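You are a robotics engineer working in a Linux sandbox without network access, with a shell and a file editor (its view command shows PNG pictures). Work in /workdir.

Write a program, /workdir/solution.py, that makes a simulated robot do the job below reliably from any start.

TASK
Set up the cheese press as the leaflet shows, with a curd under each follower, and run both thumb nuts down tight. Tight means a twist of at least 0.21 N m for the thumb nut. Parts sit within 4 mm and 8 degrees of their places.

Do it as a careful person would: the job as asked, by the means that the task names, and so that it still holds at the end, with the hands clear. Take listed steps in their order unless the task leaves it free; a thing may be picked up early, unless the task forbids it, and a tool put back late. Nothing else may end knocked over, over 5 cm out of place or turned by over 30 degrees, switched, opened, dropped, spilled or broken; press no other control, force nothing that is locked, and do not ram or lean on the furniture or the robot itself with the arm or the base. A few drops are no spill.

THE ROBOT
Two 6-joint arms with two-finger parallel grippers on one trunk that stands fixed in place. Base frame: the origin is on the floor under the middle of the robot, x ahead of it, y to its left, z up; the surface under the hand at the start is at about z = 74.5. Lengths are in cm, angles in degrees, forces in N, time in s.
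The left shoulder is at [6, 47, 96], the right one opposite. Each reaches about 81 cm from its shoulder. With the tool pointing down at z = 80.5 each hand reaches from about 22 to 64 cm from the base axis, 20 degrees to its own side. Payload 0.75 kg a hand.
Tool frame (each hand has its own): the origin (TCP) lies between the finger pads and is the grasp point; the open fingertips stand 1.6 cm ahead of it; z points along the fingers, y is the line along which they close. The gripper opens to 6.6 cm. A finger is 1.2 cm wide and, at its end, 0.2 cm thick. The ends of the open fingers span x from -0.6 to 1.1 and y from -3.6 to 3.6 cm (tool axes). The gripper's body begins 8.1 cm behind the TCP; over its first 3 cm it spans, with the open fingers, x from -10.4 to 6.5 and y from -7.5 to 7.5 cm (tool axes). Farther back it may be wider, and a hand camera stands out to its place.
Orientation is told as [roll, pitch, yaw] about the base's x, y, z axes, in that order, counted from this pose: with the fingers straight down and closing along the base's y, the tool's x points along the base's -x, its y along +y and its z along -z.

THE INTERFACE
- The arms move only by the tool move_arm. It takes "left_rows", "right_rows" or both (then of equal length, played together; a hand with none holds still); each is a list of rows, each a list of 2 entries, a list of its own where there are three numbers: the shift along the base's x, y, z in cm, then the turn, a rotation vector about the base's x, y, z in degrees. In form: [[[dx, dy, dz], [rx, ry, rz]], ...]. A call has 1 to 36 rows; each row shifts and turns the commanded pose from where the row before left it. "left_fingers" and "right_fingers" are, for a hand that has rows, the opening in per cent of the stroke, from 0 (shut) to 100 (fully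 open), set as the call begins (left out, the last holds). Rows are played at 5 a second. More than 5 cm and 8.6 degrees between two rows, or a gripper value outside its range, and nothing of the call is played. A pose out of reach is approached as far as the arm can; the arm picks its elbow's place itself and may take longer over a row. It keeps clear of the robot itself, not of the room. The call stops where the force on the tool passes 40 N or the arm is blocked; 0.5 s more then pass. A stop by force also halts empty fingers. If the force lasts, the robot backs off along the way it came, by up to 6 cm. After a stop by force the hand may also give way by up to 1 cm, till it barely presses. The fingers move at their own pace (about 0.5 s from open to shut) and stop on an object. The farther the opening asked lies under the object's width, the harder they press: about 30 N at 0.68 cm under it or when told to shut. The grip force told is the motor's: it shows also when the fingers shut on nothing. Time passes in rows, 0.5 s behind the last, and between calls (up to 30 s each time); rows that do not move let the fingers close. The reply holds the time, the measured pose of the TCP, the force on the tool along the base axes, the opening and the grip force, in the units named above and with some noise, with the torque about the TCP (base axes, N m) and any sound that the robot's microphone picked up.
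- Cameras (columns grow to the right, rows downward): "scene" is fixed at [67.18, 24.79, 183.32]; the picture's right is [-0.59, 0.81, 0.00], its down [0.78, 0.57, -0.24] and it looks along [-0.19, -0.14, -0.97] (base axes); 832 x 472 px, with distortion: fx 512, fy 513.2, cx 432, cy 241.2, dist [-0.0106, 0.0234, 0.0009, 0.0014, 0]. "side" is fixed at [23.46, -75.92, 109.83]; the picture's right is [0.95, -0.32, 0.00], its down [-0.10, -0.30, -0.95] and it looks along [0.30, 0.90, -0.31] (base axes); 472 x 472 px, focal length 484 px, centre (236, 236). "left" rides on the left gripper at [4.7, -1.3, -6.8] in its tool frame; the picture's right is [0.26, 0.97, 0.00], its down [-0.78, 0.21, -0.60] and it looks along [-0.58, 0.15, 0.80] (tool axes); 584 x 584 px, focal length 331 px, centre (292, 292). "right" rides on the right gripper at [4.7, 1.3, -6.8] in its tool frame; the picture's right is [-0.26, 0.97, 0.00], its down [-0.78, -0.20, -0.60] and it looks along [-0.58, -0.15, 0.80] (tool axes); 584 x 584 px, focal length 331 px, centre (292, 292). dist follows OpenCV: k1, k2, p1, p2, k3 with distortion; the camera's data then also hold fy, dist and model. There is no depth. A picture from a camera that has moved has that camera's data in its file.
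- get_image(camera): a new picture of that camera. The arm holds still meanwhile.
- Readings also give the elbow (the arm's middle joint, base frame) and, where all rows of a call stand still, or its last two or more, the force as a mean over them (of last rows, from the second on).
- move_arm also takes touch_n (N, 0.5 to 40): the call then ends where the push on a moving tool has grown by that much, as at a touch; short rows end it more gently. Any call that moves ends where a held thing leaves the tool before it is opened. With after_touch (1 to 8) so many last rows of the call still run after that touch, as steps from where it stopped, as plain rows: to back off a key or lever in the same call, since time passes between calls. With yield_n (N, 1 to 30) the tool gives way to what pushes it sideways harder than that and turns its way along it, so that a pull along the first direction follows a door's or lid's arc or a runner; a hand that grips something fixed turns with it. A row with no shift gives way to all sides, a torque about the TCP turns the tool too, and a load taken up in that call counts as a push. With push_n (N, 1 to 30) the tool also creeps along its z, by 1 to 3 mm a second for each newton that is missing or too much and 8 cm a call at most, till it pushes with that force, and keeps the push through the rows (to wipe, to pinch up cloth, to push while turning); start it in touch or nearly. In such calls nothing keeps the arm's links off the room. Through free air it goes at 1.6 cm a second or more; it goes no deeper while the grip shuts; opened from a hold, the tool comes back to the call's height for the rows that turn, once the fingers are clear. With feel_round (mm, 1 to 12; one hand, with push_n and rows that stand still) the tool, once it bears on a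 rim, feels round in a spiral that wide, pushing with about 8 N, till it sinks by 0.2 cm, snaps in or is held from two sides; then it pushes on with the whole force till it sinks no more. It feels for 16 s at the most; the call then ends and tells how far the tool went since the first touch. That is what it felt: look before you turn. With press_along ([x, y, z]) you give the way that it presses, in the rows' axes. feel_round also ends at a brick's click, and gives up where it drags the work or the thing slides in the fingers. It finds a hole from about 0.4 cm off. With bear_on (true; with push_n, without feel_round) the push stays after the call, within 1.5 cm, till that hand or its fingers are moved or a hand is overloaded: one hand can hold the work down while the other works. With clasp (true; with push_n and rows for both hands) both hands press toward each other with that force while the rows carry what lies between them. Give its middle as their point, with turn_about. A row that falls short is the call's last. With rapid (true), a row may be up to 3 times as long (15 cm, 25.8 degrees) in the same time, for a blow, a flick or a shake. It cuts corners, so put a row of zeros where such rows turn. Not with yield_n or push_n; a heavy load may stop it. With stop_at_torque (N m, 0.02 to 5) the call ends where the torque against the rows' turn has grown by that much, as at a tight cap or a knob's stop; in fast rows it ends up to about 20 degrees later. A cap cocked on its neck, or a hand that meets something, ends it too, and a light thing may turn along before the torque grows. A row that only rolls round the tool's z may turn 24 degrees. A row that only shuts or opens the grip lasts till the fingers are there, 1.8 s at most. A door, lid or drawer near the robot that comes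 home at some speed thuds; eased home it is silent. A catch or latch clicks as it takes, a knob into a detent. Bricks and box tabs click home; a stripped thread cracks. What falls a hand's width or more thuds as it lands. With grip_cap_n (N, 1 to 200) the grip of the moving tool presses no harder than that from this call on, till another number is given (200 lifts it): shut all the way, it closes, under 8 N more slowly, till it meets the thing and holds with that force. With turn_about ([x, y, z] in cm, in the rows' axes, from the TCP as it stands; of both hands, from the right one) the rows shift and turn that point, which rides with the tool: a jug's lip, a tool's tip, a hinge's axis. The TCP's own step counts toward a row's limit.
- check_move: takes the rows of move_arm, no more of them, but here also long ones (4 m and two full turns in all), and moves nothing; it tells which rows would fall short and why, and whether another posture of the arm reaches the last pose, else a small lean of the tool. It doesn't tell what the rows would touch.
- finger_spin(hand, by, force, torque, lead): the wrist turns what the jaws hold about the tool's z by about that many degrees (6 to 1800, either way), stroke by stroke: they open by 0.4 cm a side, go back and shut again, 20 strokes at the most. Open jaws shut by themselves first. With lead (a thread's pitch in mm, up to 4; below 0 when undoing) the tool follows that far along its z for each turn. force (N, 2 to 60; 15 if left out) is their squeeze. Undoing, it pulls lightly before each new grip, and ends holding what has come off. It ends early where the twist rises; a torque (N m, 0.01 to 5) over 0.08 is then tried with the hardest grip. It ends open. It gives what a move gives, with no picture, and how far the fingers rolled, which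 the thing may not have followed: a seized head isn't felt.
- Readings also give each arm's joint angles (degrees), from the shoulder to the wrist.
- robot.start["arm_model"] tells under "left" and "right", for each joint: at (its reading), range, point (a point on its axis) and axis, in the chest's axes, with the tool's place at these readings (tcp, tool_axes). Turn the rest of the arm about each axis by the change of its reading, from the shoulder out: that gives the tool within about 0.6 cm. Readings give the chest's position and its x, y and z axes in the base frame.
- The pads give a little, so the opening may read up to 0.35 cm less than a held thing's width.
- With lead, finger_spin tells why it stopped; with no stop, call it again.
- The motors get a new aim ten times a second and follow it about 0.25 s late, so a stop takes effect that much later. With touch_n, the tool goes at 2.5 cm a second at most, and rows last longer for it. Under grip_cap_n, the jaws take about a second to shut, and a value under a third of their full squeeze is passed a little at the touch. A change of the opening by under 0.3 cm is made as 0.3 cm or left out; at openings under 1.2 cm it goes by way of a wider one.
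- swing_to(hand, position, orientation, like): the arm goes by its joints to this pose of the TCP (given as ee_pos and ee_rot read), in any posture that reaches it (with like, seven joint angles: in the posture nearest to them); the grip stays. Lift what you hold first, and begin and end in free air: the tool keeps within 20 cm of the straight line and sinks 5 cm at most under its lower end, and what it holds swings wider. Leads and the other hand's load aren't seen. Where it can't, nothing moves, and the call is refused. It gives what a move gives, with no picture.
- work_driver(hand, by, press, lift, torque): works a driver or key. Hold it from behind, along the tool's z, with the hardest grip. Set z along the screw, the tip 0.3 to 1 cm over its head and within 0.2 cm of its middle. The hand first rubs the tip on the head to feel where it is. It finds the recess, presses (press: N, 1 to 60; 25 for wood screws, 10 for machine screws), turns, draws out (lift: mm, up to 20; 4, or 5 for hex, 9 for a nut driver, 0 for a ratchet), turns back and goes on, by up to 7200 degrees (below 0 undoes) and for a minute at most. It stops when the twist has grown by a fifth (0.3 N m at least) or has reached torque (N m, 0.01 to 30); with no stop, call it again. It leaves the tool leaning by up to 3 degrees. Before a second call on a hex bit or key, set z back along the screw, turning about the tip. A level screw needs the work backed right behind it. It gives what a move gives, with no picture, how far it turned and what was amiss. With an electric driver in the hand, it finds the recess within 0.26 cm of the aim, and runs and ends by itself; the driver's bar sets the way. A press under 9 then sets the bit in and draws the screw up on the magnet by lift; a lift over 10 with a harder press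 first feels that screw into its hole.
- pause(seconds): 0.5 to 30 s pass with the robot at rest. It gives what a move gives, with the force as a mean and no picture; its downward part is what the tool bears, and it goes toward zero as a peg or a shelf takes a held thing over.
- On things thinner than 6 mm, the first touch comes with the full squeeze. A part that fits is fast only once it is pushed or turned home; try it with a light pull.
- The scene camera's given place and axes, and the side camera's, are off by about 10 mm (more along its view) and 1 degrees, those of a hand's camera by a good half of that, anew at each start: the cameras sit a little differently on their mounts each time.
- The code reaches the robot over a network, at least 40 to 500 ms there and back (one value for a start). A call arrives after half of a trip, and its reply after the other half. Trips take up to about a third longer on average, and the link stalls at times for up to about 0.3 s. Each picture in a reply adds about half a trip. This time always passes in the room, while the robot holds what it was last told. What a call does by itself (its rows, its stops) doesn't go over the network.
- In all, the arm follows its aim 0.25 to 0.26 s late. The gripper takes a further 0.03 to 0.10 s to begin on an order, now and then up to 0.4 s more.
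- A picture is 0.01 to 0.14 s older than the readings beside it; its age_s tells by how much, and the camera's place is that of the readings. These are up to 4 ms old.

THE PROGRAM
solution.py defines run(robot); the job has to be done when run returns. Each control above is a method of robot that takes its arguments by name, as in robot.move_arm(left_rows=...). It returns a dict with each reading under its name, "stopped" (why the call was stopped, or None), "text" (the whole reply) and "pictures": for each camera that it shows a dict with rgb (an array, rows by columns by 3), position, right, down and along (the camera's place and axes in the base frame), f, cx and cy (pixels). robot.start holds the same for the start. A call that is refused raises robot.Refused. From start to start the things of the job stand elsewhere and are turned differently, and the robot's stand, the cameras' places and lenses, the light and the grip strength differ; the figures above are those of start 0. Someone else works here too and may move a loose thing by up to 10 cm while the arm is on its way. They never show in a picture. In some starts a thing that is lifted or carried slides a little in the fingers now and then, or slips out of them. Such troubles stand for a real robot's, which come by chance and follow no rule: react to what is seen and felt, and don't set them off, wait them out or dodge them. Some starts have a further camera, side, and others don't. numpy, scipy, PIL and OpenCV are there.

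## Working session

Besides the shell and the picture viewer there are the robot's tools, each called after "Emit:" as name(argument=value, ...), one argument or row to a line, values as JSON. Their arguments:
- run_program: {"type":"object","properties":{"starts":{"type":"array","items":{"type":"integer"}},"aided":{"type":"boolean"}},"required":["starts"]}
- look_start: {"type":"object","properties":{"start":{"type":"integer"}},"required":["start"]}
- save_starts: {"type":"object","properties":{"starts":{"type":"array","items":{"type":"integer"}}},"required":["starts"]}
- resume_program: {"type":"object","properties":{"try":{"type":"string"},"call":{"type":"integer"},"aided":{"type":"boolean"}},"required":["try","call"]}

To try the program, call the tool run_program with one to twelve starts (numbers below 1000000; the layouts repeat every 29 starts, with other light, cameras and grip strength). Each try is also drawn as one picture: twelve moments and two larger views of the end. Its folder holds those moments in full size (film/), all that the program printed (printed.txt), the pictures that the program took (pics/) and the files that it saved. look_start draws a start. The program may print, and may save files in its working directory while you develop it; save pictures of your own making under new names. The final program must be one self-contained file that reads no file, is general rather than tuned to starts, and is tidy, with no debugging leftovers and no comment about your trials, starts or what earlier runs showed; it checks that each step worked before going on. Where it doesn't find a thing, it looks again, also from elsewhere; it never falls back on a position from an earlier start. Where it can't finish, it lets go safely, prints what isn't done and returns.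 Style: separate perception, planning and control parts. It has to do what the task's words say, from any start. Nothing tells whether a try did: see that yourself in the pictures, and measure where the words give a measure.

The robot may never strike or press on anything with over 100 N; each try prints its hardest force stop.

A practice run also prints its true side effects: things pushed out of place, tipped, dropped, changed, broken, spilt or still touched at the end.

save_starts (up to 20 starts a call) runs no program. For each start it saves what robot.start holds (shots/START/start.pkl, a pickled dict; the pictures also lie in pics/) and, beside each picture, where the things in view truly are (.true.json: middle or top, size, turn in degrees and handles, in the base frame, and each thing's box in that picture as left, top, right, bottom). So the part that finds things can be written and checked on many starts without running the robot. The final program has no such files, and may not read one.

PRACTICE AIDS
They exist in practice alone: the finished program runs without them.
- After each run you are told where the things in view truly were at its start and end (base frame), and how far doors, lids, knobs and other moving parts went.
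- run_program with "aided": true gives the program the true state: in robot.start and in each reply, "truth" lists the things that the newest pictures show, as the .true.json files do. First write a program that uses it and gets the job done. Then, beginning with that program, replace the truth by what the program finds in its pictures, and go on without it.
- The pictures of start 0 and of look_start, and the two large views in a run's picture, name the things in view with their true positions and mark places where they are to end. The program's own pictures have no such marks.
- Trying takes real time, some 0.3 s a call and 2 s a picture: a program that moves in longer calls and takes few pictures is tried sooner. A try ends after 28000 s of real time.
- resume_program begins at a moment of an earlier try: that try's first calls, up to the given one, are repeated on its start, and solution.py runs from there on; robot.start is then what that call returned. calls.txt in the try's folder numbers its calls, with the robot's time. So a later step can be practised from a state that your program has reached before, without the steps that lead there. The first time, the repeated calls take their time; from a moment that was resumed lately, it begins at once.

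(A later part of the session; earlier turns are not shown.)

Emit:
run_program(
  starts=[126,129,130,131,132,133,134,136,138,140,143,171],
)

```text
start 126: the program ran to its end; ended at 1327 s after 624 calls; force stops 0; side effects: none; picture: runs/048_start126/film.png
truly, at the start (base frame, cm): cheese press base middle [52.8, 13.9, 83.3], turned -154.0 degrees; whey pan middle [65.9, 46.0, 76.3], turned 40.0 degrees; cheese mold middle [48.0, 58.9, 78.2], turned -113.0 degrees; cheese curd middle [56.2, -6.1, 77.5], turned -90.0 degrees; follower middle [34.6, -11.7, 76.7], turned 135.0 degrees; cheese mold middle [49.9, 42.3, 78.5], turned -91.0 degrees; cheese curd middle [54.7, -16.4, 77.5], turned -128.0 degrees; follower middle [46.2, -15.0, 77.7], turned -90.0 degrees; press bar middle [68.9, -20.6, 76.6], turned -129.0 degrees; press spring middle [47.9, 34.8, 77.0], turned -93.0 degrees; press spring middle [41.3, 31.3, 77.0], turned -53.0 degrees; thumb nut middle [56.2, -27.5, 76.3], turned 165.0 degrees; thumb nut middle [40.6, -21.3, 76.3], turned -171.0 degrees; second cheese press parts board middle [54.2, -14.6, 75.4], turned -90.0 degrees
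truly, at the end (base frame, cm): cheese press base middle [30.5, 5.4, 83.3], turned -82.0 degrees; whey pan middle [30.5, 5.4, 77.8], turned 98.0 degrees; cheese mold middle [29.9, 9.0, 80.4], turned 46.0 degrees; cheese curd middle [29.9, 9.1, 79.8], turned -72.0 degrees; follower middle [30.0, 9.1, 84.0], turned 141.0 degrees; cheese mold middle [30.9, 1.7, 80.4], turned -79.0 degrees; cheese curd middle [31.0, 1.5, 79.8], turned -146.0 degrees; follower middle [30.9, 1.7, 84.0], turned -121.0 degrees; press bar middle [30.5, 5.5, 87.1], turned -82.0 degrees; press spring middle [29.2, 15.1, 89.4], turned 103.0 degrees; press spring middle [31.8, -4.3, 89.4], turned 165.0 degrees; thumb nut middle [29.1, 15.0, 91.7], turned -152.0 degrees; thumb nut middle [31.8, -4.2, 91.7], turned -67.0 degrees; first cheese press parts board middle [53.5, 43.8, 75.6], turned -91.0 degrees
Setback: the mold is not where it was
The press is set up; the nuts bore 0.32 and 0.32 N m.

start 129: the program ran to its end; ended at 1423 s after 666 calls; force stops 0; side effects: none; picture: runs/048_start129/film.png
truly, at the start (base frame, cm): cheese press base middle [44.8, 6.9, 83.3], turned 33.0 degrees; whey pan middle [67.9, 39.5, 76.2], turned -80.0 degrees; cheese mold middle [64.3, 24.0, 78.5], turned 7.0 degrees; cheese curd middle [64.1, -9.6, 77.3], turned -142.0 degrees; follower middle [47.5, -14.7, 77.7], turned -7.0 degrees; cheese mold middle [55.2, 41.4, 78.5], turned 123.0 degrees; cheese curd middle [54.2, -25.6, 77.5], turned 116.0 degrees; follower middle [37.3, -25.1, 77.3], turned -24.0 degrees; press bar middle [68.8, -27.8, 76.6], turned 57.0 degrees; press spring middle [56.8, 28.6, 77.0], turned 128.0 degrees; press spring middle [41.4, 26.2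, 77.0], turned 105.0 degrees; thumb nut middle [52.3, -32.4, 76.3], turned -111.0 degrees; thumb nut middle [45.5, -36.2, 76.3], turned -10.0 degrees; second cheese press parts board middle [53.5, -24.0, 75.4], turned -90.0 degrees; first cheese press parts board middle [53.4, 34.6, 75.6], turned -90.0 degrees
truly, at the end (base frame, cm): cheese press base middle [29.5, -0.3, 83.3], turned 91.0 degrees; whey pan middle [29.4, -0.3, 77.8], turned -89.0 degrees; cheese mold middle [29.3, 3.3, 80.4], turned 44.0 degrees; cheese curd middle [29.2, 3.5, 79.8], turned -51.0 degrees; follower middle [29.4, -4.1, 84.0], turned -17.0 degrees; cheese mold middle [29.4, -4.0, 80.4], turned 135.0 degrees; cheese curd middle [29.6, -3.9, 79.8], turned 135.0 degrees; follower middle [29.3, 3.4, 84.0], turned -51.0 degrees; press bar middle [29.4, -0.3, 87.1], turned 91.0 degrees; press spring middle [29.6, -10.0, 89.4], turned 157.0 degrees; press spring middle [29.2, 9.4, 89.4], turned -6.0 degrees; thumb nut middle [29.7, -10.0, 91.7], turned -72.0 degrees; thumb nut middle [29.2, 9.4, 91.7], turned -71.0 degrees; first cheese press parts board middle [53.4, 34.6, 75.6], turned -90.0 degrees; second cheese press parts board middle [53.5, -24.0, 75.4], turned -90.0 degrees
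Setback: the follower is not where it was
The press is set up; the nuts bore 0.37 and 0.33 N m.

start 130: the program ran to its end; ended at 1258 s after 622 calls; force stops 0; side effects: none; picture: runs/048_start130/film.png
truly, at the start (base frame, cm): cheese press base middle [44.1, 14.9, 83.3], turned -18.0 degrees; whey pan middle [61.3, 40.2, 76.3], turned 72.0 degrees; cheese mold middle [60.6, 57.3, 78.5], turned 159.0 degrees; cheese curd middle [55.9, -4.8, 77.5], turned -89.0 degrees; follower middle [47.8, -6.1, 77.7], turned 14.0 degrees; cheese mold middle [47.5, 46.3, 78.5], turned 94.0 degrees; cheese curd middle [56.0, -13.8, 77.5], turned -89.0 degrees; follower middle [37.8, -9.0, 77.3], turned 13.0 degrees; press bar middle [64.3, -13.2, 77.1], turned -89.0 degrees; press spring middle [52.3, 53.7, 77.0], turned -64.0 degrees; press spring middle [44.9, 27.9, 75.4], turned -2.0 degrees; thumb nut middle [52.4, -26.1, 76.3], turned -39.0 degrees; thumb nut middle [44.3, -27.8, 75.8], turned -168.0 degrees; second cheese press parts board middle [54.0, -13.4, 75.4], turned -89.0 degrees; first cheese press parts board middle [53.5, 44.0, 75.6], turned -90.0 degrees; cheese press leaflet middle [79.5, 15.0, 87.8], turned -90.0 degrees
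truly, at the end (base frame, cm): cheese press base middle [30.3, 2.0, 83.3], turned 74.0 degrees; whey pan middle [30.2, 1.9, 77.8], turned -106.0 degrees; cheese mold middle [31.2, 5.4, 80.4], turned -52.0 degrees; cheese curd middle [29.0, -1.8, 79.8], turned -171.0 degrees; follower middle [29.1, -1.7, 84.0], turned -139.0 degrees; cheese mold middle [29.1, -1.7, 80.4], turned 64.0 degrees; cheese curd middle [31.2, 5.4, 79.8], turned -85.0 degrees; follower middle [31.1, 5.4, 84.0], turned -155.0 degrees; press bar middle [30.2, 2.0, 87.1], turned 74.0 degrees; press spring middle [32.9, 11.3, 89.4], turned -132.0 degrees; press spring middle [27.6, -7.4, 89.4], turned -23.0 degrees; thumb nut middle [33.0, 11.3, 91.7], turned -45.0 degrees; thumb nut middle [27.7, -7.4, 91.7], turned -135.0 degrees; first cheese press parts board middle [53.5, 44.0, 75.6], turned -90.0 degrees
The press is set up; the nuts bore 0.33 and 0.34 N m.

start 131: the program ran to its end; ended at 1476 s after 625 calls; force stops 0; side effects: none; picture: runs/048_start131/film.png
truly, at the start (base frame, cm): cheese press base middle [44.2, -2.6, 83.3], turned -12.0 degrees; whey pan middle [59.6, 24.2, 76.3], turned -3.0 degrees; cheese mold middle [48.7, 38.7, 78.3], turned 21.0 degrees; cheese curd middle [55.5, -25.5, 77.5], turned -90.0 degrees; follower middle [41.3, -25.9, 77.7], turned 170.0 degrees; cheese mold middle [59.7, 37.1, 78.5], turned 80.0 degrees; cheese curd middle [54.0, -39.4, 77.5], turned 18.0 degrees; follower middle [45.9, -35.7, 77.7], turned -2.0 degrees; press bar middle [63.8, -34.0, 77.1], turned -90.0 degrees; press spring middle [51.5, 14.0, 77.0], turned -90.0 degrees; press spring middle [36.0, 9.9, 76.0], turned 115.0 degrees;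 thumb nut middle [58.8, -48.6, 75.7], turned -48.0 degrees; thumb nut middle [37.6, -45.6, 75.3], turned -25.0 degrees; second cheese press parts board middle [53.5, -34.0, 75.4], turned -90.0 degrees; first cheese press parts board middle [53.5, 24.0, 75.6], turned -90.0 degrees
truly, at the end (base frame, cm): cheese press base middle [34.9, -2.9, 83.3], turned -41.0 degrees; whey pan middle [34.8, -2.9, 77.8], turned -41.0 degrees; cheese mold middle [37.6, -5.3, 80.4], turned -111.0 degrees; cheese curd middle [31.9, -0.6, 79.8], turned 80.0 degrees; follower middle [37.6, -5.3, 84.0], turned 90.0 degrees; cheese mold middle [32.0, -0.5, 80.4], turned -37.0 degrees; cheese curd middle [37.5, -5.5, 79.8], turned 19.0 degrees; follower middle [32.0, -0.4, 84.0], turned 135.0 degrees; press bar middle [35.0, -2.9, 87.1], turned 139.0 degrees; press spring middle [27.5, 3.5, 89.4], turned 57.0 degrees; press spring middle [42.1, -9.3, 89.4], turned 177.0 degrees; thumb nut middle [27.6, 3.5, 91.7], turned -161.0 degrees; thumb nut middle [42.2, -9.3, 91.7], turned 110.0 degrees; second cheese press parts board middle [53.5, -34.0, 75.4], turned -90.0 degrees; first cheese press parts board middle [53.4, 24.1, 75.6], turned -90.0 degrees
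Setback: a move was stopped in row 9 (left hand): the held thing left the tool; the commanded pose is now the measured one
The press is set up; the nuts bore 0.33 and 0.34 N m.

start 132: the program ran to its end; ended at 1481 s after 717 calls; force stops 0; side effects: none; picture: runs/048_start132/film.png
truly, at the start (base frame, cm): cheese press base middle [49.5, 11.5, 83.3], turned 81.0 degrees; whey pan middle [61.8, 40.0, 76.3], turned -90.0 degrees; cheese mold middle [55.0, 53.0, 78.5], turned 81.0 degrees; cheese curd middle [55.3, -12.0, 77.5], turned -91.0 degrees; follower middle [46.8, -11.3, 77.7], turned 33.0 degrees; cheese mold middle [49.0, 41.8, 78.5], turned -133.0 degrees; cheese curd middle [55.1, -21.0, 77.5], turned -91.0 degrees; follower middle [36.6, -8.6, 77.2], turned -29.0 degrees; press bar middle [63.7, -26.5, 77.1], turned -100.0 degrees; press spring middle [60.5, 28.1, 77.0], turned 83.0 degrees; press spring middle [37.0, 28.7, 76.0], turned -81.0 degrees; thumb nut middle [55.6, -33.1, 76.3], turned 152.0 degrees; thumb nut middle [48.1, -24.4, 76.3], turned -96.0 degrees; second cheese press parts board middle [53.1, -20.4, 75.4], turned -91.0 degrees
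truly, at the end (base frame, cm): cheese press base middle [28.7, 6.8, 83.3], turned 92.0 degrees; whey pan middle [28.6, 6.8, 77.8], turned -87.0 degrees; cheese mold middle [28.4, 10.4, 80.4], turned -112.0 degrees; cheese curd middle [28.3, 10.3, 79.8], turned -5.0 degrees; follower middle [28.8, 3.0, 84.0], turned -63.0 degrees; cheese mold middle [28.8, 3.1, 80.4], turned 148.0 degrees; cheese curd middle [28.9, 3.2, 79.8], turned -72.0 degrees; follower middle [28.5, 10.5, 84.0], turned -130.0 degrees; press bar middle [28.7, 6.9, 87.1], turned -87.0 degrees; press spring middle [28.2, 16.5, 89.4], turned -170.0 degrees; press spring middle [29.0, -2.9, 89.4], turned 70.0 degrees; thumb nut middle [28.3, 16.5, 91.7], turned -160.0 degrees; thumb nut middle [29.1, -2.9, 91.7], turned -72.0 degrees; first cheese press parts board middle [54.3, 40.0, 75.6], turned -90.0 degrees; second cheese press parts board middle [53.1, -20.4, 75.4], turned -91.0 degrees
Setback: a move was stopped in row 5 (left hand): the held thing left the tool; the commanded pose is now the measured one
Setback: a move was stopped in row 7 (left hand): the held thing left the tool; the commanded pose is now the measured one
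The press is set up; the nuts bore 0.33 and 0.36 N m.

start 133: the program ran to its end; ended at 1414 s after 668 calls; force stops 0; side effects: none; picture: runs/048_start133/film.png
truly, at the start (base frame, cm): cheese press base middle [54.5, 1.0, 83.3], turned 176.0 degrees; whey pan middle [68.8, 36.2, 76.2], turned 27.0 degrees; cheese mold middle [47.6, 46.8, 78.5], turned -31.0 degrees; cheese curd middle [50.6, -18.8, 77.5], turned 30.0 degrees; follower middle [37.1, -12.9, 77.3], turned -136.0 degrees; cheese mold middle [47.9, 29.7, 78.5], turned 175.0 degrees; cheese curd middle [57.3, -38.6, 77.2], turned 168.0 degrees; follower middle [36.4, -23.6, 76.7], turned -105.0 degrees; press bar middle [63.8, -24.0, 77.1], turned -90.0 degrees; press spring middle [52.3, 39.1, 77.0], turned 147.0 degrees; press spring middle [35.9, 23.8, 76.0], turned -100.0 degrees; thumb nut middle [47.2, -25.9, 76.3], turned 74.0 degrees; thumb nut middle [45.7, -36.9, 76.3], turned 143.0 degrees; second cheese press parts board middle [53.5, -24.0, 75.4], turned -90.0 degrees
truly, at the end (base frame, cm): cheese press base middle [33.7, 3.0, 83.3], turned -132.0 degrees; whey pan middle [33.6, 3.0, 77.8], turned 48.0 degrees; cheese mold middle [31.1, 0.1, 80.4], turned -87.0 degrees; cheese curd middle [35.9, 5.7, 79.8], turned -8.0 degrees; follower middle [36.0, 5.6, 84.0], turned 123.0 degrees; cheese mold middle [36.0, 5.7, 80.4], turned -33.0 degrees; cheese curd middle [31.1, 0.0, 79.8], turned 82.0 degrees; follower middle [31.1, 0.2, 84.0], turned -179.0 degrees; press bar middle [33.6, 2.9, 87.1], turned -132.0 degrees; press spring middle [27.2, -4.2, 89.4], turned 145.0 degrees; press spring middle [40.1, 10.1, 89.4], turned -87.0 degrees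; thumb nut middle [40.1, 10.2, 91.7], turned -117.0 degrees; thumb nut middle [27.2, -4.3, 91.7], turned -159.0 degrees; first cheese press parts board middle [53.5, 34.0, 75.6], turned -90.0 degrees; second cheese press parts board middle [53.5, -24.0, 75.4], turned -90.0 degrees
Setback: the follower is not where it was
The press is set up; the nuts bore 0.33 and 0.32 N m.

start 134: the program ran to its end; ended at 1387 s after 693 calls; force stops 0; side effects: none; picture: runs/048_start134/film.png
truly, at the start (base frame, cm): cheese press base middle [52.7, 5.8, 83.3], turned -93.0 degrees; whey pan middle [65.2, 37.9, 76.3], turned 77.0 degrees; cheese mold middle [49.1, 42.4, 78.5], turned -88.0 degrees; cheese curd middle [55.5, -15.5, 77.5], turned -90.0 degrees; follower middle [45.9, -12.1, 77.7], turned 137.0 degrees; cheese mold middle [49.4, 32.4, 78.5], turned -88.0 degrees; cheese curd middle [55.5, -24.5, 77.5], turned -90.0 degrees; follower middle [35.3, -14.9, 76.7], turned -118.0 degrees; press bar middle [63.8, -24.0, 77.1], turned -90.0 degrees; press spring middle [65.9, 23.3, 77.0], turned -161.0 degrees; press spring middle [41.5, 22.6, 77.0], turned -88.0 degrees; thumb nut middle [68.7, -31.6, 75.5], turned 83.0 degrees; thumb nut middle [43.3, -33.1, 76.3], turned 103.0 degrees; first cheese press parts board middle [52.9, 34.0, 75.6], turned -88.0 degrees
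truly, at the end (base frame, cm): cheese press base middle [29.9, 3.0, 83.3], turned -83.0 degrees; whey pan middle [29.9, 3.1, 77.8], turned -83.0 degrees; cheese mold middle [30.3, -0.7, 80.4], turned 148.0 degrees; cheese curd middle [29.2, 6.6, 79.8], turned -88.0 degrees; follower middle [30.2, -0.7, 84.0], turned 126.0 degrees; cheese mold middle [29.3, 6.6, 80.4], turned 44.0 degrees; cheese curd middle [30.4, -0.6, 79.8], turned -63.0 degrees; follower middle [29.4, 6.7, 84.0], turned 138.0 degrees; press bar middle [29.9, 3.1, 87.1], turned -82.0 degrees; press spring middle [28.7, 12.5, 89.4], turned 61.0 degrees; press spring middle [31.1, -6.7, 89.4], turned -48.0 degrees; thumb nut middle [28.7, 12.6, 91.7], turned 114.0 degrees; thumb nut middle [31.2, -6.6, 91.7], turned 155.0 degrees; first cheese press parts board middle [52.9, 34.0, 75.6], turned -88.0 degrees; second cheese press parts board middle [53.4, -24.0, 75.4], turned -90.0 degrees
Setback: the spring is not where it was
The press is set up; the nuts bore 0.35 and 0.34 N m.

start 136: the program ran to its end; ended at 1086 s after 538 calls; force stops 0; side effects: none; picture: runs/048_start136/film.png
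truly, at the start (base frame, cm): cheese press base middle [45.0, 2.4, 83.3], turned 10.0 degrees; whey pan middle [61.0, 34.0, 76.3], turned -90.0 degrees; cheese mold middle [54.0, 49.7, 78.1], turned -99.0 degrees; cheese curd middle [55.5, -15.5, 77.5], turned -90.0 degrees; follower middle [46.2, -20.8, 77.7], turned -57.0 degrees; cheese mold middle [49.7, 38.3, 78.5], turned -1.0 degrees; cheese curd middle [55.5, -24.5, 77.5], turned -90.0 degrees; follower middle [36.8, -18.1, 77.2], turned -44.0 degrees; press bar middle [63.8, -24.0, 77.1], turned -90.0 degrees; press spring middle [66.9, 21.9, 77.0], turned 162.0 degrees; press spring middle [36.2, 19.3, 76.0], turned -158.0 degrees; thumb nut middle [59.0, -38.2, 75.9], turned -9.0 degrees; thumb nut middle [38.6, -33.6, 75.8], turned 101.0 degrees; first cheese press parts board middle [53.5, 34.0, 75.6], turned -90.0 degrees; second cheese press parts board middle [53.5, -24.0, 75.4], turned -90.0 degrees
truly, at the end (base frame, cm): cheese press base middle [32.0, 1.1, 83.3], turned 71.0 degrees; whey pan middle [32.0, 1.1, 77.8], turned -109.0 degrees; cheese mold middle [33.1, 4.5, 80.4], turned -147.0 degrees; cheese curd middle [33.2, 4.6, 79.8], turned -90.0 degrees; follower middle [33.1, 4.4, 84.0], turned 33.0 degrees; cheese mold middle [30.7, -2.5, 80.4], turned -4.0 degrees; cheese curd middle [30.7, -2.4, 79.8], turned 91.0 degrees; follower middle [30.7, -2.4, 84.0], turned 86.0 degrees; press bar middle [32.0, 1.1, 87.1], turned -109.0 degrees; press spring middle [35.2, 10.2, 89.4], turned 50.0 degrees; press spring middle [28.9, -8.1, 89.4], turned -86.0 degrees; thumb nut middle [28.9, -8.1, 91.7], turned -1.0 degrees; thumb nut middle [35.2, 10.3, 91.7], turned 45.0 degrees; first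 cheese press parts board middle [53.5, 34.0, 75.6], turned -90.0 degrees; second cheese press parts board middle [53.5, -24.0, 75.4], turned -90.0 degrees
The press is set up; the nuts bore 0.32 and 0.32 N m.

start 138: the program ran to its end; ended at 1517 s after 656 calls; force stops 0; side effects: none; picture: runs/048_start138/film.png
truly, at the start (base frame, cm): cheese press base middle [56.5, 0.0, 83.3], turned -90.0 degrees; whey pan middle [70.7, 30.6, 76.3], turned 148.0 degrees; cheese mold middle [55.6, 37.2, 78.5], turned -93.0 degrees; cheese curd middle [61.3, -18.0, 77.5], turned -131.0 degrees; follower middle [45.5, -16.8, 77.7], turned -93.0 degrees; cheese mold middle [53.2, 27.6, 78.5], turned 23.0 degrees; cheese curd middle [60.5, -29.5, 77.5], turned -90.0 degrees; follower middle [39.8, -27.4, 76.7], turned -17.0 degrees; press bar middle [68.8, -29.0, 77.1], turned -90.0 degrees; press spring middle [52.5, 15.9, 77.0], turned -94.0 degrees; press spring middle [48.9, 12.4, 75.4], turned 168.0 degrees; thumb nut middle [56.8, -38.9, 76.3], turned -71.0 degrees; thumb nut middle [53.3, -31.2, 76.3], turned -45.0 degrees; first cheese press parts board middle [58.7, 28.5, 75.6], turned -93.0 degrees; second cheese press parts board middle [58.5, -29.0, 75.4], turned -90.0 degrees
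truly, at the end (base frame, cm): cheese press base middle [28.3, -0.5, 83.3], turned -90.0 degrees; whey pan middle [28.2, -0.5, 77.8], turned -90.0 degrees; cheese mold middle [28.1, 3.2, 80.4], turned 101.0 degrees; cheese curd middle [28.1, 3.0, 79.8], turned -108.0 degrees; follower middle [28.1, 3.2, 84.0], turned 65.0 degrees; cheese mold middle [28.2, -4.2, 80.4], turned 52.0 degrees; cheese curd middle [28.1, -4.0, 79.8], turned -107.0 degrees; follower middle [28.2, -4.3, 84.0], turned -8.0 degrees; press bar middle [28.3, -0.6, 87.1], turned 90.0 degrees; press spring middle [28.2, -10.2, 89.4], turned -54.0 degrees; press spring middle [28.3, 9.2, 89.4], turned -88.0 degrees; thumb nut middle [28.3, -10.2, 91.7], turned 14.0 degrees; thumb nut middle [28.3, 9.2, 91.7], turned -26.0 degrees; first cheese press parts board middle [58.7, 28.5, 75.6], turned -93.0 degrees; second cheese press parts board middle [58.5, -29.0, 75.4], turned -90.0 degrees
The press is set up; the nuts bore 0.33 and 0.35 N m.

start 140: the program ran to its end; ended at 1317 s after 570 calls; force stops 0; side effects: none; picture: runs/048_start140/film.png
truly, at the start (base frame, cm): cheese press base middle [47.7, 4.2, 83.3], turned 30.0 degrees; whey pan middle [61.0, 34.0, 76.3], turned -90.0 degrees; cheese mold middle [50.3, 45.8, 78.5], turned 125.0 degrees; cheese curd middle [50.0, -35.7, 77.5], turned 102.0 degrees; follower middle [47.1, -12.8, 77.7], turned -71.0 degrees; cheese mold middle [48.8, 36.1, 78.5], turned -178.0 degrees; cheese curd middle [55.5, -24.5, 77.5], turned -90.0 degrees; follower middle [36.0, -19.5, 76.7], turned 129.0 degrees; press bar middle [63.8, -24.0, 77.1], turned -90.0 degrees; press spring middle [59.6, 49.8, 75.4],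 turned 3.0 degrees; press spring middle [36.7, 27.9, 76.0], turned 49.0 degrees; thumb nut middle [49.5, -25.4, 76.3], turned -173.0 degrees; thumb nut middle [36.8, -26.8, 75.3], turned 21.0 degrees; second cheese press parts board middle [53.5, -24.0, 75.4], turned -90.0 degrees
truly, at the end (base frame, cm): cheese press base middle [32.9, 0.3, 83.3], turned 69.0 degrees; whey pan middle [32.8, 0.3, 77.8], turned -111.0 degrees; cheese mold middle [31.5, -3.3, 80.4], turned -44.0 degrees; cheese curd middle [31.4, -3.3, 79.8], turned -94.0 degrees; follower middle [34.1, 3.6, 84.0], turned 174.0 degrees; cheese mold middle [34.1, 3.7, 80.4], turned 174.0 degrees; cheese curd middle [34.2, 3.7, 79.8], turned 25.0 degrees; follower middle [31.5, -3.2, 84.0], turned 114.0 degrees; press bar middle [33.0, 0.3, 87.1], turned -111.0 degrees; press spring middle [36.3, 9.3, 89.4], turned 136.0 degrees; press spring middle [29.5, -8.7, 89.4], turned -44.0 degrees; thumb nut middle [36.3, 9.4, 91.7], turned 85.0 degrees; thumb nut middle [29.5, -8.8, 91.7], turned 175.0 degrees; first cheese press parts board middle [53.5, 34.0, 75.6], turned -90.0 degrees; second cheese press parts board middle [53.5, -24.0, 75.4], turned -90.0 degrees
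The press is set up; the nuts bore 0.32 and 0.32 N m.

start 143: the program ran to its end; ended at 1182 s after 569 calls; force stops 0; side effects: none; picture: runs/048_start143/film.png
truly, at the start (base frame, cm): cheese press base middle [52.3, 9.2, 83.3], turned 0.0 degrees; whey pan middle [61.0, 39.3, 76.3], turned -88.0 degrees; cheese mold middle [50.5, 52.3, 78.5], turned -98.0 degrees; cheese curd middle [55.5, -10.5, 77.5], turned -90.0 degrees; follower middle [34.9, -13.1, 76.7], turned -148.0 degrees; cheese mold middle [48.1, 39.1, 78.5], turned 101.0 degrees; cheese curd middle [53.6, -22.4, 77.5], turned 26.0 degrees; follower middle [46.2, -13.4, 77.7], turned -174.0 degrees; press bar middle [63.8, -19.0, 77.1], turned -90.0 degrees; press spring middle [52.2, 22.6, 75.4], turned -175.0 degrees; press spring middle [43.2, 23.0, 75.4], turned 3.0 degrees; thumb nut middle [56.9, -29.7, 76.3], turned 88.0 degrees; thumb nut middle [47.7, -30.1, 76.3], turned 50.0 degrees; second cheese press parts board middle [53.5, -19.0, 75.4], turned -90.0 degrees; first cheese press parts board middle [53.5, 39.1, 75.6], turned -88.0 degrees
truly, at the end (base frame, cm): cheese press base middle [29.0, 3.9, 83.3], turned 95.0 degrees; whey pan middle [29.0, 4.0, 77.8], turned 95.0 degrees; cheese mold middle [29.3, 0.2, 80.4], turned -108.0 degrees; cheese curd middle [28.7, 7.7, 79.8], turned -62.0 degrees; follower middle [29.3, 0.3, 84.0], turned 56.0 degrees; cheese mold middle [28.6, 7.6, 80.4], turned -65.0 degrees; cheese curd middle [29.5, 0.2, 79.8], turned 49.0 degrees; follower middle [28.5, 7.5, 84.0], turned -76.0 degrees; press bar middle [29.0, 4.0, 87.1], turned -85.0 degrees; press spring middle [28.1, 13.5, 89.4], turned -138.0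 degrees; press spring middle [29.9, -5.8, 89.4], turned -107.0 degrees; thumb nut middle [29.9, -5.8, 91.7], turned 158.0 degrees; thumb nut middle [28.1, 13.6, 91.7], turned 111.0 degrees; first cheese press parts board middle [53.5, 39.1, 75.6], turned -88.0 degrees; second cheese press parts board middle [53.5, -19.0, 75.4], turned -90.0 degrees
The press is set up; the nuts bore 0.33 and 0.33 N m.

start 171: the program ran to its end; ended at 3688 s after 1346 calls; force stops 0; side effects: none; picture: runs/048_start171/film.png
truly, at the start (base frame, cm): cheese press base middle [48.0, 7.5, 83.3], turned -50.0 degrees; whey pan middle [66.1, 42.3, 76.3], turned -40.0 degrees; cheese mold middle [47.5, 44.8, 78.5], turned -85.0 degrees; cheese curd middle [51.6, -14.5, 77.5], turned 175.0 degrees; follower middle [36.2, -16.6, 76.7], turned -7.0 degrees; cheese mold middle [50.3, 35.4, 78.5], turned -90.0 degrees; cheese curd middle [55.5, -24.5, 77.5], turned -90.0 degrees; follower middle [44.1, -17.9, 77.7], turned -173.0 degrees; press bar middle [68.3, -32.4, 76.0], turned -90.0 degrees; press spring middle [49.4, 24.6, 77.0], turned -27.0 degrees; press spring middle [45.4, 23.8, 77.0], turned 40.0 degrees; thumb nut middle [53.3, -30.9, 76.3], turned 84.0 degrees; thumb nut middle [48.4, -36.6, 76.3], turned -162.0 degrees; second cheese press parts board middle [53.5, -24.0, 75.4], turned -90.0 degrees; first cheese press parts board middle [53.8, 36.9, 75.6], turned -90.0 degrees
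truly, at the end (base frame, cm): cheese press base middle [48.0, 7.5, 83.3], turned -50.0 degrees; whey pan middle [66.1, 42.3, 76.3], turned -40.0 degrees; cheese mold middle [47.5, 44.8, 78.5], turned -85.0 degrees; cheese curd middle [51.6, -14.5, 77.5], turned 175.0 degrees; follower middle [36.2, -16.6, 76.7], turned -7.0 degrees; cheese mold middle [50.3, 35.4, 78.5], turned -90.0 degrees; cheese curd middle [55.5, -24.5, 77.5], turned -90.0 degrees; follower middle [44.1, -17.9, 77.7], turned -173.0 degrees; press bar middle [68.3, -32.4, 76.0], turned -90.0 degrees; press spring middle [49.4, 24.6, 77.0], turned -27.0 degrees; press spring middle [45.4, 23.8, 77.0], turned 40.0 degrees; thumb nut middle [53.3, -30.9, 76.3], turned 84.0 degrees; thumb nut middle [48.4, -36.6, 76.3], turned -162.0 degrees; second cheese press parts board middle [53.5, -24.0, 75.4], turned -90.0 degrees; first cheese press parts board middle [53.8, 36.9, 75.6], turned -90.0 degrees; cheese press leaflet middle [79.4, 6.2, 87.8], turned -91.0 degrees
Setback: the parts are not all to be seen
Setback: the parts are not all to be seen
Setback: the parts are not all to be seen
Setback: the parts are not all to be seen
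Setback: the parts are not all to be seen
Setback: the parts are not all to be seen
Setback: the parts are not all to be seen
Setback: the left arm has not got where it was sent
Setback: the parts are not all to be seen
Setback: the parts are not all to be seen
Setback: the parts are not all to be seen
Setback: the parts are not all to be seen
Not done: the parts are not found, so nothing is set up
```

```bash
cd /workdir && ls runs/048_start171 runs/048_start171/pics | head -30; ls runs/048_start171/pics | wc -l; head -20 runs/048_start171/calls.txt | cut -c1-160; cat src/30_search.py
```

```text
runs/048_start171:
calls.txt
film
film.png
pics
printed.txt
solution.py

runs/048_start171/pics:
000_left.json
000_left.png
000_right.json
000_right.png
000_scene.json
000_scene.png
000_side.json
000_side.png
005_left.json
005_left.png
006_right.json
006_right.png
008_left.json
008_left.png
009_right.json
009_right.png
012_left.json
012_left.png
013_right.json
013_right.png
016_left.json
1732
1 0.9 s swing_to
2 1.8 s swing_to
3 6.2 s move_arm
4 6.4 s get_image
5 6.8 s get_image
6 10.3 s move_arm
7 10.5 s get_image
8 10.8 s get_image
9 18.6 s move_arm
10 18.8 s get_image
11 19.2 s get_image
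12 26.8 s move_arm
13 27.0 s get_image
14 27.3 s get_image
15 31.1 s move_arm
16 31.3 s get_image
17 31.6 s get_image
18 38.1 s move_arm
19 38.3 s get_image
20 38.6 s get_image


def tone(rgb):
    """Colours as red over green, green over blue and brightness, all as logarithms."""
    return np.log(rgb.astype(np.float32) + 8) @ np.float32([[1, 0, 1 / 3], [-1, 1, 1 / 3], [0, -1, 1 / 3]])


def trust_map(view):
    """For each pixel, how well it shows the table: 0 behind the fingers and far away."""
    pixels = np.stack(np.meshgrid(*[(np.arange(73) + 0.5) * side / 73 for side in view.size]), -1).reshape(-1, 2)
    rays = unit(np.c_[(pixels - view.centre) / view.f, np.ones(len(pixels))]) @ view.camera.R.T
    trust = np.clip(2.5 * (-rays[:, 2] - 0.4), 0, 1) * ~view.behind_fingers(view.camera.p + 30 * rays)
    trust = cv2.erode(np.float32(trust).reshape(73, 73), np.ones((3, 3)))
    return cv2.resize(trust, view.rgb.shape[1::-1])


class Relief:
    """The edges and tones of many views, gathered in layers of cells over the table.

    Only what truly lies in a cell looks alike from all sides, so only that adds up there.
    """

    CELL, LAYER, LAYERS = 0.25, 0.5, 17
    CORNER, SIZE = vec(16, -68, TABLE_Z), (264, 544)

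    def __init__(self, views):
        sums = np.zeros((self.LAYERS, *self.SIZE[::-1], 6), np.float32)
        for view in views:
            image = np.dstack([cv2.GaussianBlur(view.rgb.astype(np.float32), (0, 0), 1.1), trust_map(view)])
            for k, layer in enumerate(sums):
                flat = view.flatten(image, self.CORNER + Z * k * self.LAYER, self.CELL, self.SIZE)
                trust = cv2.erode(flat[..., 3], np.ones((3, 3)))
                left, top, width, height = cv2.boundingRect(np.uint8(trust > 0))
                if width > 2 and height > 2:
                    window = np.s_[top:top + height, left:left + width]
                    layer[window] += self.evidence(flat[window][..., :3]) * trust[window][..., None]
        self.seen = sums[2, ..., 5].copy()
        self.tones = sums[..., 2:5] / (sums[..., 5:] + 1e-6)
        self.edges = np.array([[cv2.GaussianBlur(layer[..., i] / (layer[..., 5] + 0.7), (0, 0), 0.7) for i in (0, 1)] for layer in sums])

    @staticmethod
    def evidence(rgb):
        """For each cell: its edge as cosine and sine of twice its direction, its tone, and 1."""
        seamless = cv2.morphologyEx(rgb, cv2.MORPH_CLOSE, np.ones((3, 3)))
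        dx, dy = (cv2.Sobel(seamless, -1, *order, scale=0.25) for order in ((1, 0), (0, 1)))
        xx, yy, xy = (np.einsum("...c,...c->...", a, b) for a, b in ((dx, dx), (dy, dy), (dx, dy)))
        strength = xx + yy + 25.0 ** 2
        return np.dstack([(yy - xx) / strength, -2 * xy / strength, tone(rgb), np.ones_like(xx)])

    def table(self):
        """The outline of the table's top, as far as its tone is seen."""
        tones, seen = cv2.blur(self.tones[0], (7, 7)), self.seen > 0.7
        usual = np.median(tones[seen & (tones[..., 0] > np.median(tones[seen][:, 0]))], axis=0)
        alike = cv2.morphologyEx(np.uint8(seen & (norm((tones - usual) / (0.17, 0.22, 0.6)) < 1)), cv2.MORPH_OPEN, np.ones((9, 9)))
        _, patch_of, sizes, _ = cv2.connectedComponentsWithStats(alike)
        large = sizes[:, cv2.CC_STAT_AREA] > 0.25 * sizes[1:, cv2.CC_STAT_AREA].max()
        return ConvexHull(np.argwhere(large[patch_of] & (alike > 0))[:, ::-1] * self.CELL + self.CORNER[:2])

    def outline_scores(self, kind, pose):
        """For each cell, how well the edges agree with a part at pose, shifted there.

        Edges along it and across it must both agree, so that the table's seams cannot pass for a part.
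        """
        eye = Z * (TABLE_Z + 200)
        points, tangents = kind.shape.edges(pose.local(eye))
        points, tangents = pose(points), tangents @ pose.R.T
        keep = np.flatnonzero(~Thing(kind, pose).hides(eye, points) & (points[:, 2] < TABLE_Z + self.LAYER * (self.LAYERS - 1)))
        cells = np.rint((points - Z * TABLE_Z) / (self.CELL, self.CELL, self.LAYER)).astype(int)
        lengthwise = np.abs(tangents[keep] @ pose.R[:, 0]) > 0.7
        (width, height), scores = self.SIZE, np.zeros((2, *self.SIZE[::-1]), np.float32)
        for score, group in zip(scores, (keep[lengthwise], keep[~lengthwise])):
            group = group[::len(group) // 45 + 1]
            for (i, j, k), (x, y, _) in zip(cells[group], tangents[group].tolist()):
                edges = self.edges[max(k, 0), :, max(j, 0):height + min(j, 0), max(i, 0):width + min(i, 0)]
                score[max(-j, 0):height + min(-j, 0), max(-i, 0):width + min(-i, 0)] += (x * x - y * y) * edges[0] + 2 * x * y * edges[1]
            score /= len(group) + 1
        return 0.75 * scores.min(0) + 0.25 * scores.max(0)

    def darkness(self, kind, pose, layer):
        """For each cell, how much darker than its surroundings a part at pose would be there."""
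        cells = np.int32(np.rint(pose(kind.shape.skin)[:, :2] / self.CELL))
        half = np.abs(cells).max() + 7
        inside = cv2.fillConvexPoly(np.zeros((2 * half + 1,) * 2, np.float32), cv2.convexHull(cells + half), 1)
        round_it = cv2.dilate(inside, np.ones((13, 13))) - cv2.dilate(inside, np.ones((3, 3)))
        return cv2.filter2D(self.tones[layer, ..., 2], -1, round_it / round_it.sum() - inside / inside.sum())

    def holes(self, pose):
        """For each cell, how clearly both holes of a bar at pose would show there as dark spots."""
        brightness = self.tones[int((pose.p[2] + BAR.shape.height - TABLE_Z) / self.LAYER + 0.5), ..., 2]
        spots = cv2.dilate(cv2.blur(brightness, (9, 9)) - cv2.blur(brightness, (3, 3)), np.ones((3, 3))) * (self.seen > 2)
        step = np.rint(ROD_X * pose.R[:2, 0] / self.CELL).astype(int)
        return np.clip(np.minimum(*(np.roll(spots, end * step, (1, 0)) for end in ENDS)), 0, 0.5)

    def proposals(self, kind, known):
        """Poses for a part of this kind at different places, away from the known things, the likeliest first."""
        taken = np.zeros(self.SIZE[::-1], np.uint8)
        for thing in known:
            if thing.kind is not BOARD or kind is BOARD:
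                cells = (thing.pose(thing.shape.skin) - self.CORNER)[:, :2] / self.CELL
                cv2.fillConvexPoly(taken, cv2.convexHull(np.int32(cells)), 1)
        barred = cv2.dilate(taken, np.ones((7, 7))) + 0.15 * np.maximum(2 - self.seen, 0)
        best, which = np.full(taken.shape, -9, np.float32), np.zeros(taken.shape, int)
        poses, penalties = kind.resting_poses(), {}
        for k, pose in enumerate(poses):
            layer = int((pose(kind.core)[2] - TABLE_Z) / self.LAYER + 0.5)
            if layer not in penalties:
                misses = norm((cv2.blur(self.tones[layer], (5, 5)) - np.float32(kind.tone)) / np.float32(kind.spread))
                penalties[layer] = 0.02 * np.minimum(misses, 5) ** 2 + barred
            scores = self.outline_scores(kind, pose) - penalties[layer] - 0.03 * (pose.tilt > 10)
            if kind in (BAR, SPRING, NUT):
                scores += 0.6 * np.minimum(self.darkness(kind, pose, layer), 0.5)
            if kind is BAR:
                scores += 0.4 * self.holes(pose)
            which[scores > best] = k
            best = np.maximum(best, scores)
        while True:
            _, score, _, cell = cv2.minMaxLoc(best)
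            if score < -0.1:
                return
            yield poses[which[cell[::-1]]].shifted(self.CORNER * (1, 1, 0) + self.CELL * vec(*cell, 0))
            cv2.circle(best, cell, 8, -9, -1)


FELT, GLIMPSED, SEEN, SURE, PLAIN = 0.14, 0.2, 0.3, 0.45, 0.55


def best_views(views, thing, count=6):
    """The views that show most of a thing from nearest."""
    points = thing.pose(thing.shape.skin[::len(thing.shape.skin) // 25 + 1])
    worth = [view.shows(points).mean() / norm(view.camera.p - thing.middle) for view in views]
    return [views[i] for i in np.argsort(worth)[::-1][:count] if worth[i] > 0.3 * max(worth)]


def polish(kind, pose, views, others, doubt=0.6, patience=10, guess=None):
    """Fits a part from a pose and from many round it, since edges that lie close can mislead a fit."""
    def worth(entry):
        return entry[1] - (guess.surprise(entry[0]) if guess else 0)

    best = fit(kind, pose, views, others, doubt, guess)
    x, y, z = extent = np.ptp(kind.shape.skin, axis=0)
    turn, shift = np.minimum(16, 100 / vec(max(y, z), max(x, z), max(x, y))), np.where(extent >= extent.max(), 0.7, 0.35)
    dice, idle = np.random.default_rng(len(views)), 0
    while idle < (patience if best[1] > 0.62 else 2.5 * patience):
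        change = dice.normal(0, [*shift, *turn]) * (dice.random(6) < 0.55) * (0.4 if guess else 1.2)
        start = best[0] @ Pose(change[:3]).turned(change[3:], kind.shape.middle)
        trial = fit(kind, start, views, others, 0.15 if guess else 0.5, guess)
        idle = 0 if worth(trial) > worth(best) + 0.02 else idle + 1
        best = max(best, trial, key=worth)
    return best


def straighten(kind, pose, support, views, others):
    """Stands a fitted part level, unless the views clearly tell of a tilt."""
    middle = kind.shape.middle
    if pose.tilt < 15:
        R = swing(pose.axis, Z) @ pose.R
        guess = Guess(Pose(pose(middle) - R @ middle, R), 0.5, (0.2, 0.2, 8), middle)
        straight = polish(kind, guess.pose, views, others, 0.4, 2, guess)
        if straight[1] > support - 0.05:
            return straight[0], min(straight[1], support)
    return pose, support


def plausible(thing, known):
    """Whether a thing rests on the table or on another without cutting into any."""
    gaps = [thing.pose(thing.shape.skin)[:, 2].min() - TABLE_Z, *map(thing.gap, known)]
    return -0.45 < min(gaps) < (1.2 if thing.kind is BAR else 0.7)


def other_ways(kind, pose):
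    """Other poses in which a part may lie at the same place."""
    middle = pose(kind.shape.middle)
    if kind.period < OBLONG:
        return [Pose(middle - R @ kind.shape.middle, R) for R in kind.attitudes()]
    leans = np.minimum(22, 140 / np.ptp(kind.shape.skin, axis=0)[[1, 0, 2]])
    level = level_pose(middle - kind.shape.middle, pose.yaw)
    poses = [level @ Pose().turned(leans * (a, b, 0), kind.shape.middle) for a in (-1, 0, 1) for b in (-1, 0, 1)]
    poses += [level @ Pose(Y * aside).turned(X * lean, kind.shape.middle + Y * aside) for lean in kind.leans[1:] for aside in (-1.6, 0, 1.6)]
    poses = [way.shifted(Z * (TABLE_Z + lift - way(kind.shape.skin)[:, 2].min())) for way in poses for lift in (0, 0.9)]
    return poses + [pose.turned(Z * turn).shifted(aside * pose.R[:, 1]) for aside in (-1.3, 0, 1.3) for turn in (-6, 0, 6)]


def identify(kind, pose, views, known):
    """The thing of this kind that fits the views best near a pose, however it is turned there."""
    thing, loose = Thing(kind, pose), kind in PARTS
    views = best_views(views, thing)
    fits = [fit(kind, pose, views, known, 0.7)]
    if loose and fits[0][1] < SURE:
        fits += [fit(kind, way, views, known, 0.7) for way in other_ways(kind, pose)]
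    pose, support = max(fits, key=lambda entry: entry[1])
    thing.pose, thing.support = polish(kind, pose, views, known, patience=8 if loose and support > 0.2 else 2)
    if loose and thing.support > SEEN:
        pose, thing.support = straighten(kind, kind.squared(thing.pose), thing.support, views, known)
        thing.pose = kind.squared(pose)
    return thing if thing.support > SEEN and len(views) > 1 and plausible(thing, known) else None


def search(kind, count, views, relief, known):
    """Up to count things of a kind that the views show apart from the known ones."""
    found = []
    for pose in itertools.islice(relief.proposals(kind, known), count + 7):
        sure = [thing for thing in found if thing.support > SURE]
        if len(sure) >= count:
            break
        if all(thing.distance(pose(kind.shape.middle)) > 1 for thing in sure):
            found += filter(None, [identify(kind, pose, views, known)])
        found.sort(key=lambda thing: -thing.support)
        found = [a for k, a in enumerate(found) if all(norm(a.middle - b.middle) > a.shape.radius for b in found[:k])]
    return found[:count]


def fittings(boards, bar):
    """What is fixed on the boards: the rests on the one by the bar, pins on the other."""
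    boards = sorted(boards, key=lambda board: norm(board.middle - bar.middle))
    return [Thing(kind, BOARD.nearest(board.pose, level_pose(0 * Z, -90))) for kind, board in zip((RESTS, PINS), boards)]


def candidates(kind, guess, views, others, fixed):
    """Fits of a known part. Unless it is fixed in the press, it is also sought in poses that the guess does not expect."""
    fits = [polish(kind, guess.pose, views, others, guess.doubt, 3, guess)]
    for variant in guess.variants() if fits[0][1] < PLAIN else ():
        pose = fit(kind, variant.pose, views, others, guess.doubt / 2, variant)[0]
        fits.append(fit(kind, pose, views, others, 0.05, guess))
    if not fixed:
        pose = kind.nearest(polish(kind, guess.pose, views, others, 0.7, 3)[0], guess.pose)
        fits.append(fit(kind, pose, views, others, 0.05, Guess(pose, 0.1, 1, guess.pivot)))
    return fits


def refit(kind, guess, views, others, need, fixed=False):
    """The pose of a known part as the views show it, or None if none finds the support that it needs."""
    fits = [(pose, support, guess.surprise(pose)) for pose, support in candidates(kind, guess, views, others, fixed)]
    worth = {pose: support - surprise for pose, support, surprise in fits if support > need + 0.4 * surprise}
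    return max(worth, key=worth.get, default=None)


def confirm(thing, views, things, need):
    """A thing's pose if it is about where it was, else None."""
    others = [other for other in things if other is not thing]
    return refit(thing.kind, Guess.resting(thing, 0.6), best_views(views, thing), others, need)


def find_press_again(scene, press, views, relief):
    """Measures the base and what is seated on it as one, wherever they are now. Tells whether they are found."""
    whole = Thing(Kind("press", 1, Assembly(press.parts()), OBLONG, flat=True), press.base.pose)
    others = scene.without(*press.parts()).things
    pose = confirm(whole, views, others, SEEN)
    for found in [] if pose else search(whole.kind, 1, views, relief, others):
        pose = BASE.nearest(found.pose, whole.pose)
    if pose:
        press.move_to(pose)
    return bool(pose)


def review(scene, press, views, relief, need):
    """Brings the parts in the scene and in the press up to date with the views.

    What has been seated counts as seated till it is seen somewhere else.
    """
    for thing in [thing for thing in scene.without(*press.parts()).things if thing.kind in PARTS]:
        thing.pose = confirm(thing, views, scene.things, need)
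        if not thing.pose:
            scene.things.remove(thing)
    for kind in scene.lacks():
        scene.things += search(kind, kind.count - len(scene.of(kind)), views, relief, scene.things)
    for seat in filter(press.shows, reversed(press.seats)):
        pose = confirm(seat.part, views, scene.things, SURE)
        for found in [] if pose else search(seat.kind, 1, views, relief, scene.things):
            pose = found.pose if found.support > PLAIN else None
        if pose and not seat.holds(pose):
            seat.part.pose, seat.part = pose, None
    for seat in itertools.takewhile(lambda seat: seat.host.part, press.vacant()):
        if seat.kind in scene.lacks() and (pose := confirm(Thing(seat.kind, seat.pose), views, scene.things, need)):
            scene.things.append(Thing(seat.kind, pose))
        seat.part = next((thing for thing in scene.of(seat.kind) if seat.holds(thing.pose)), None)
```

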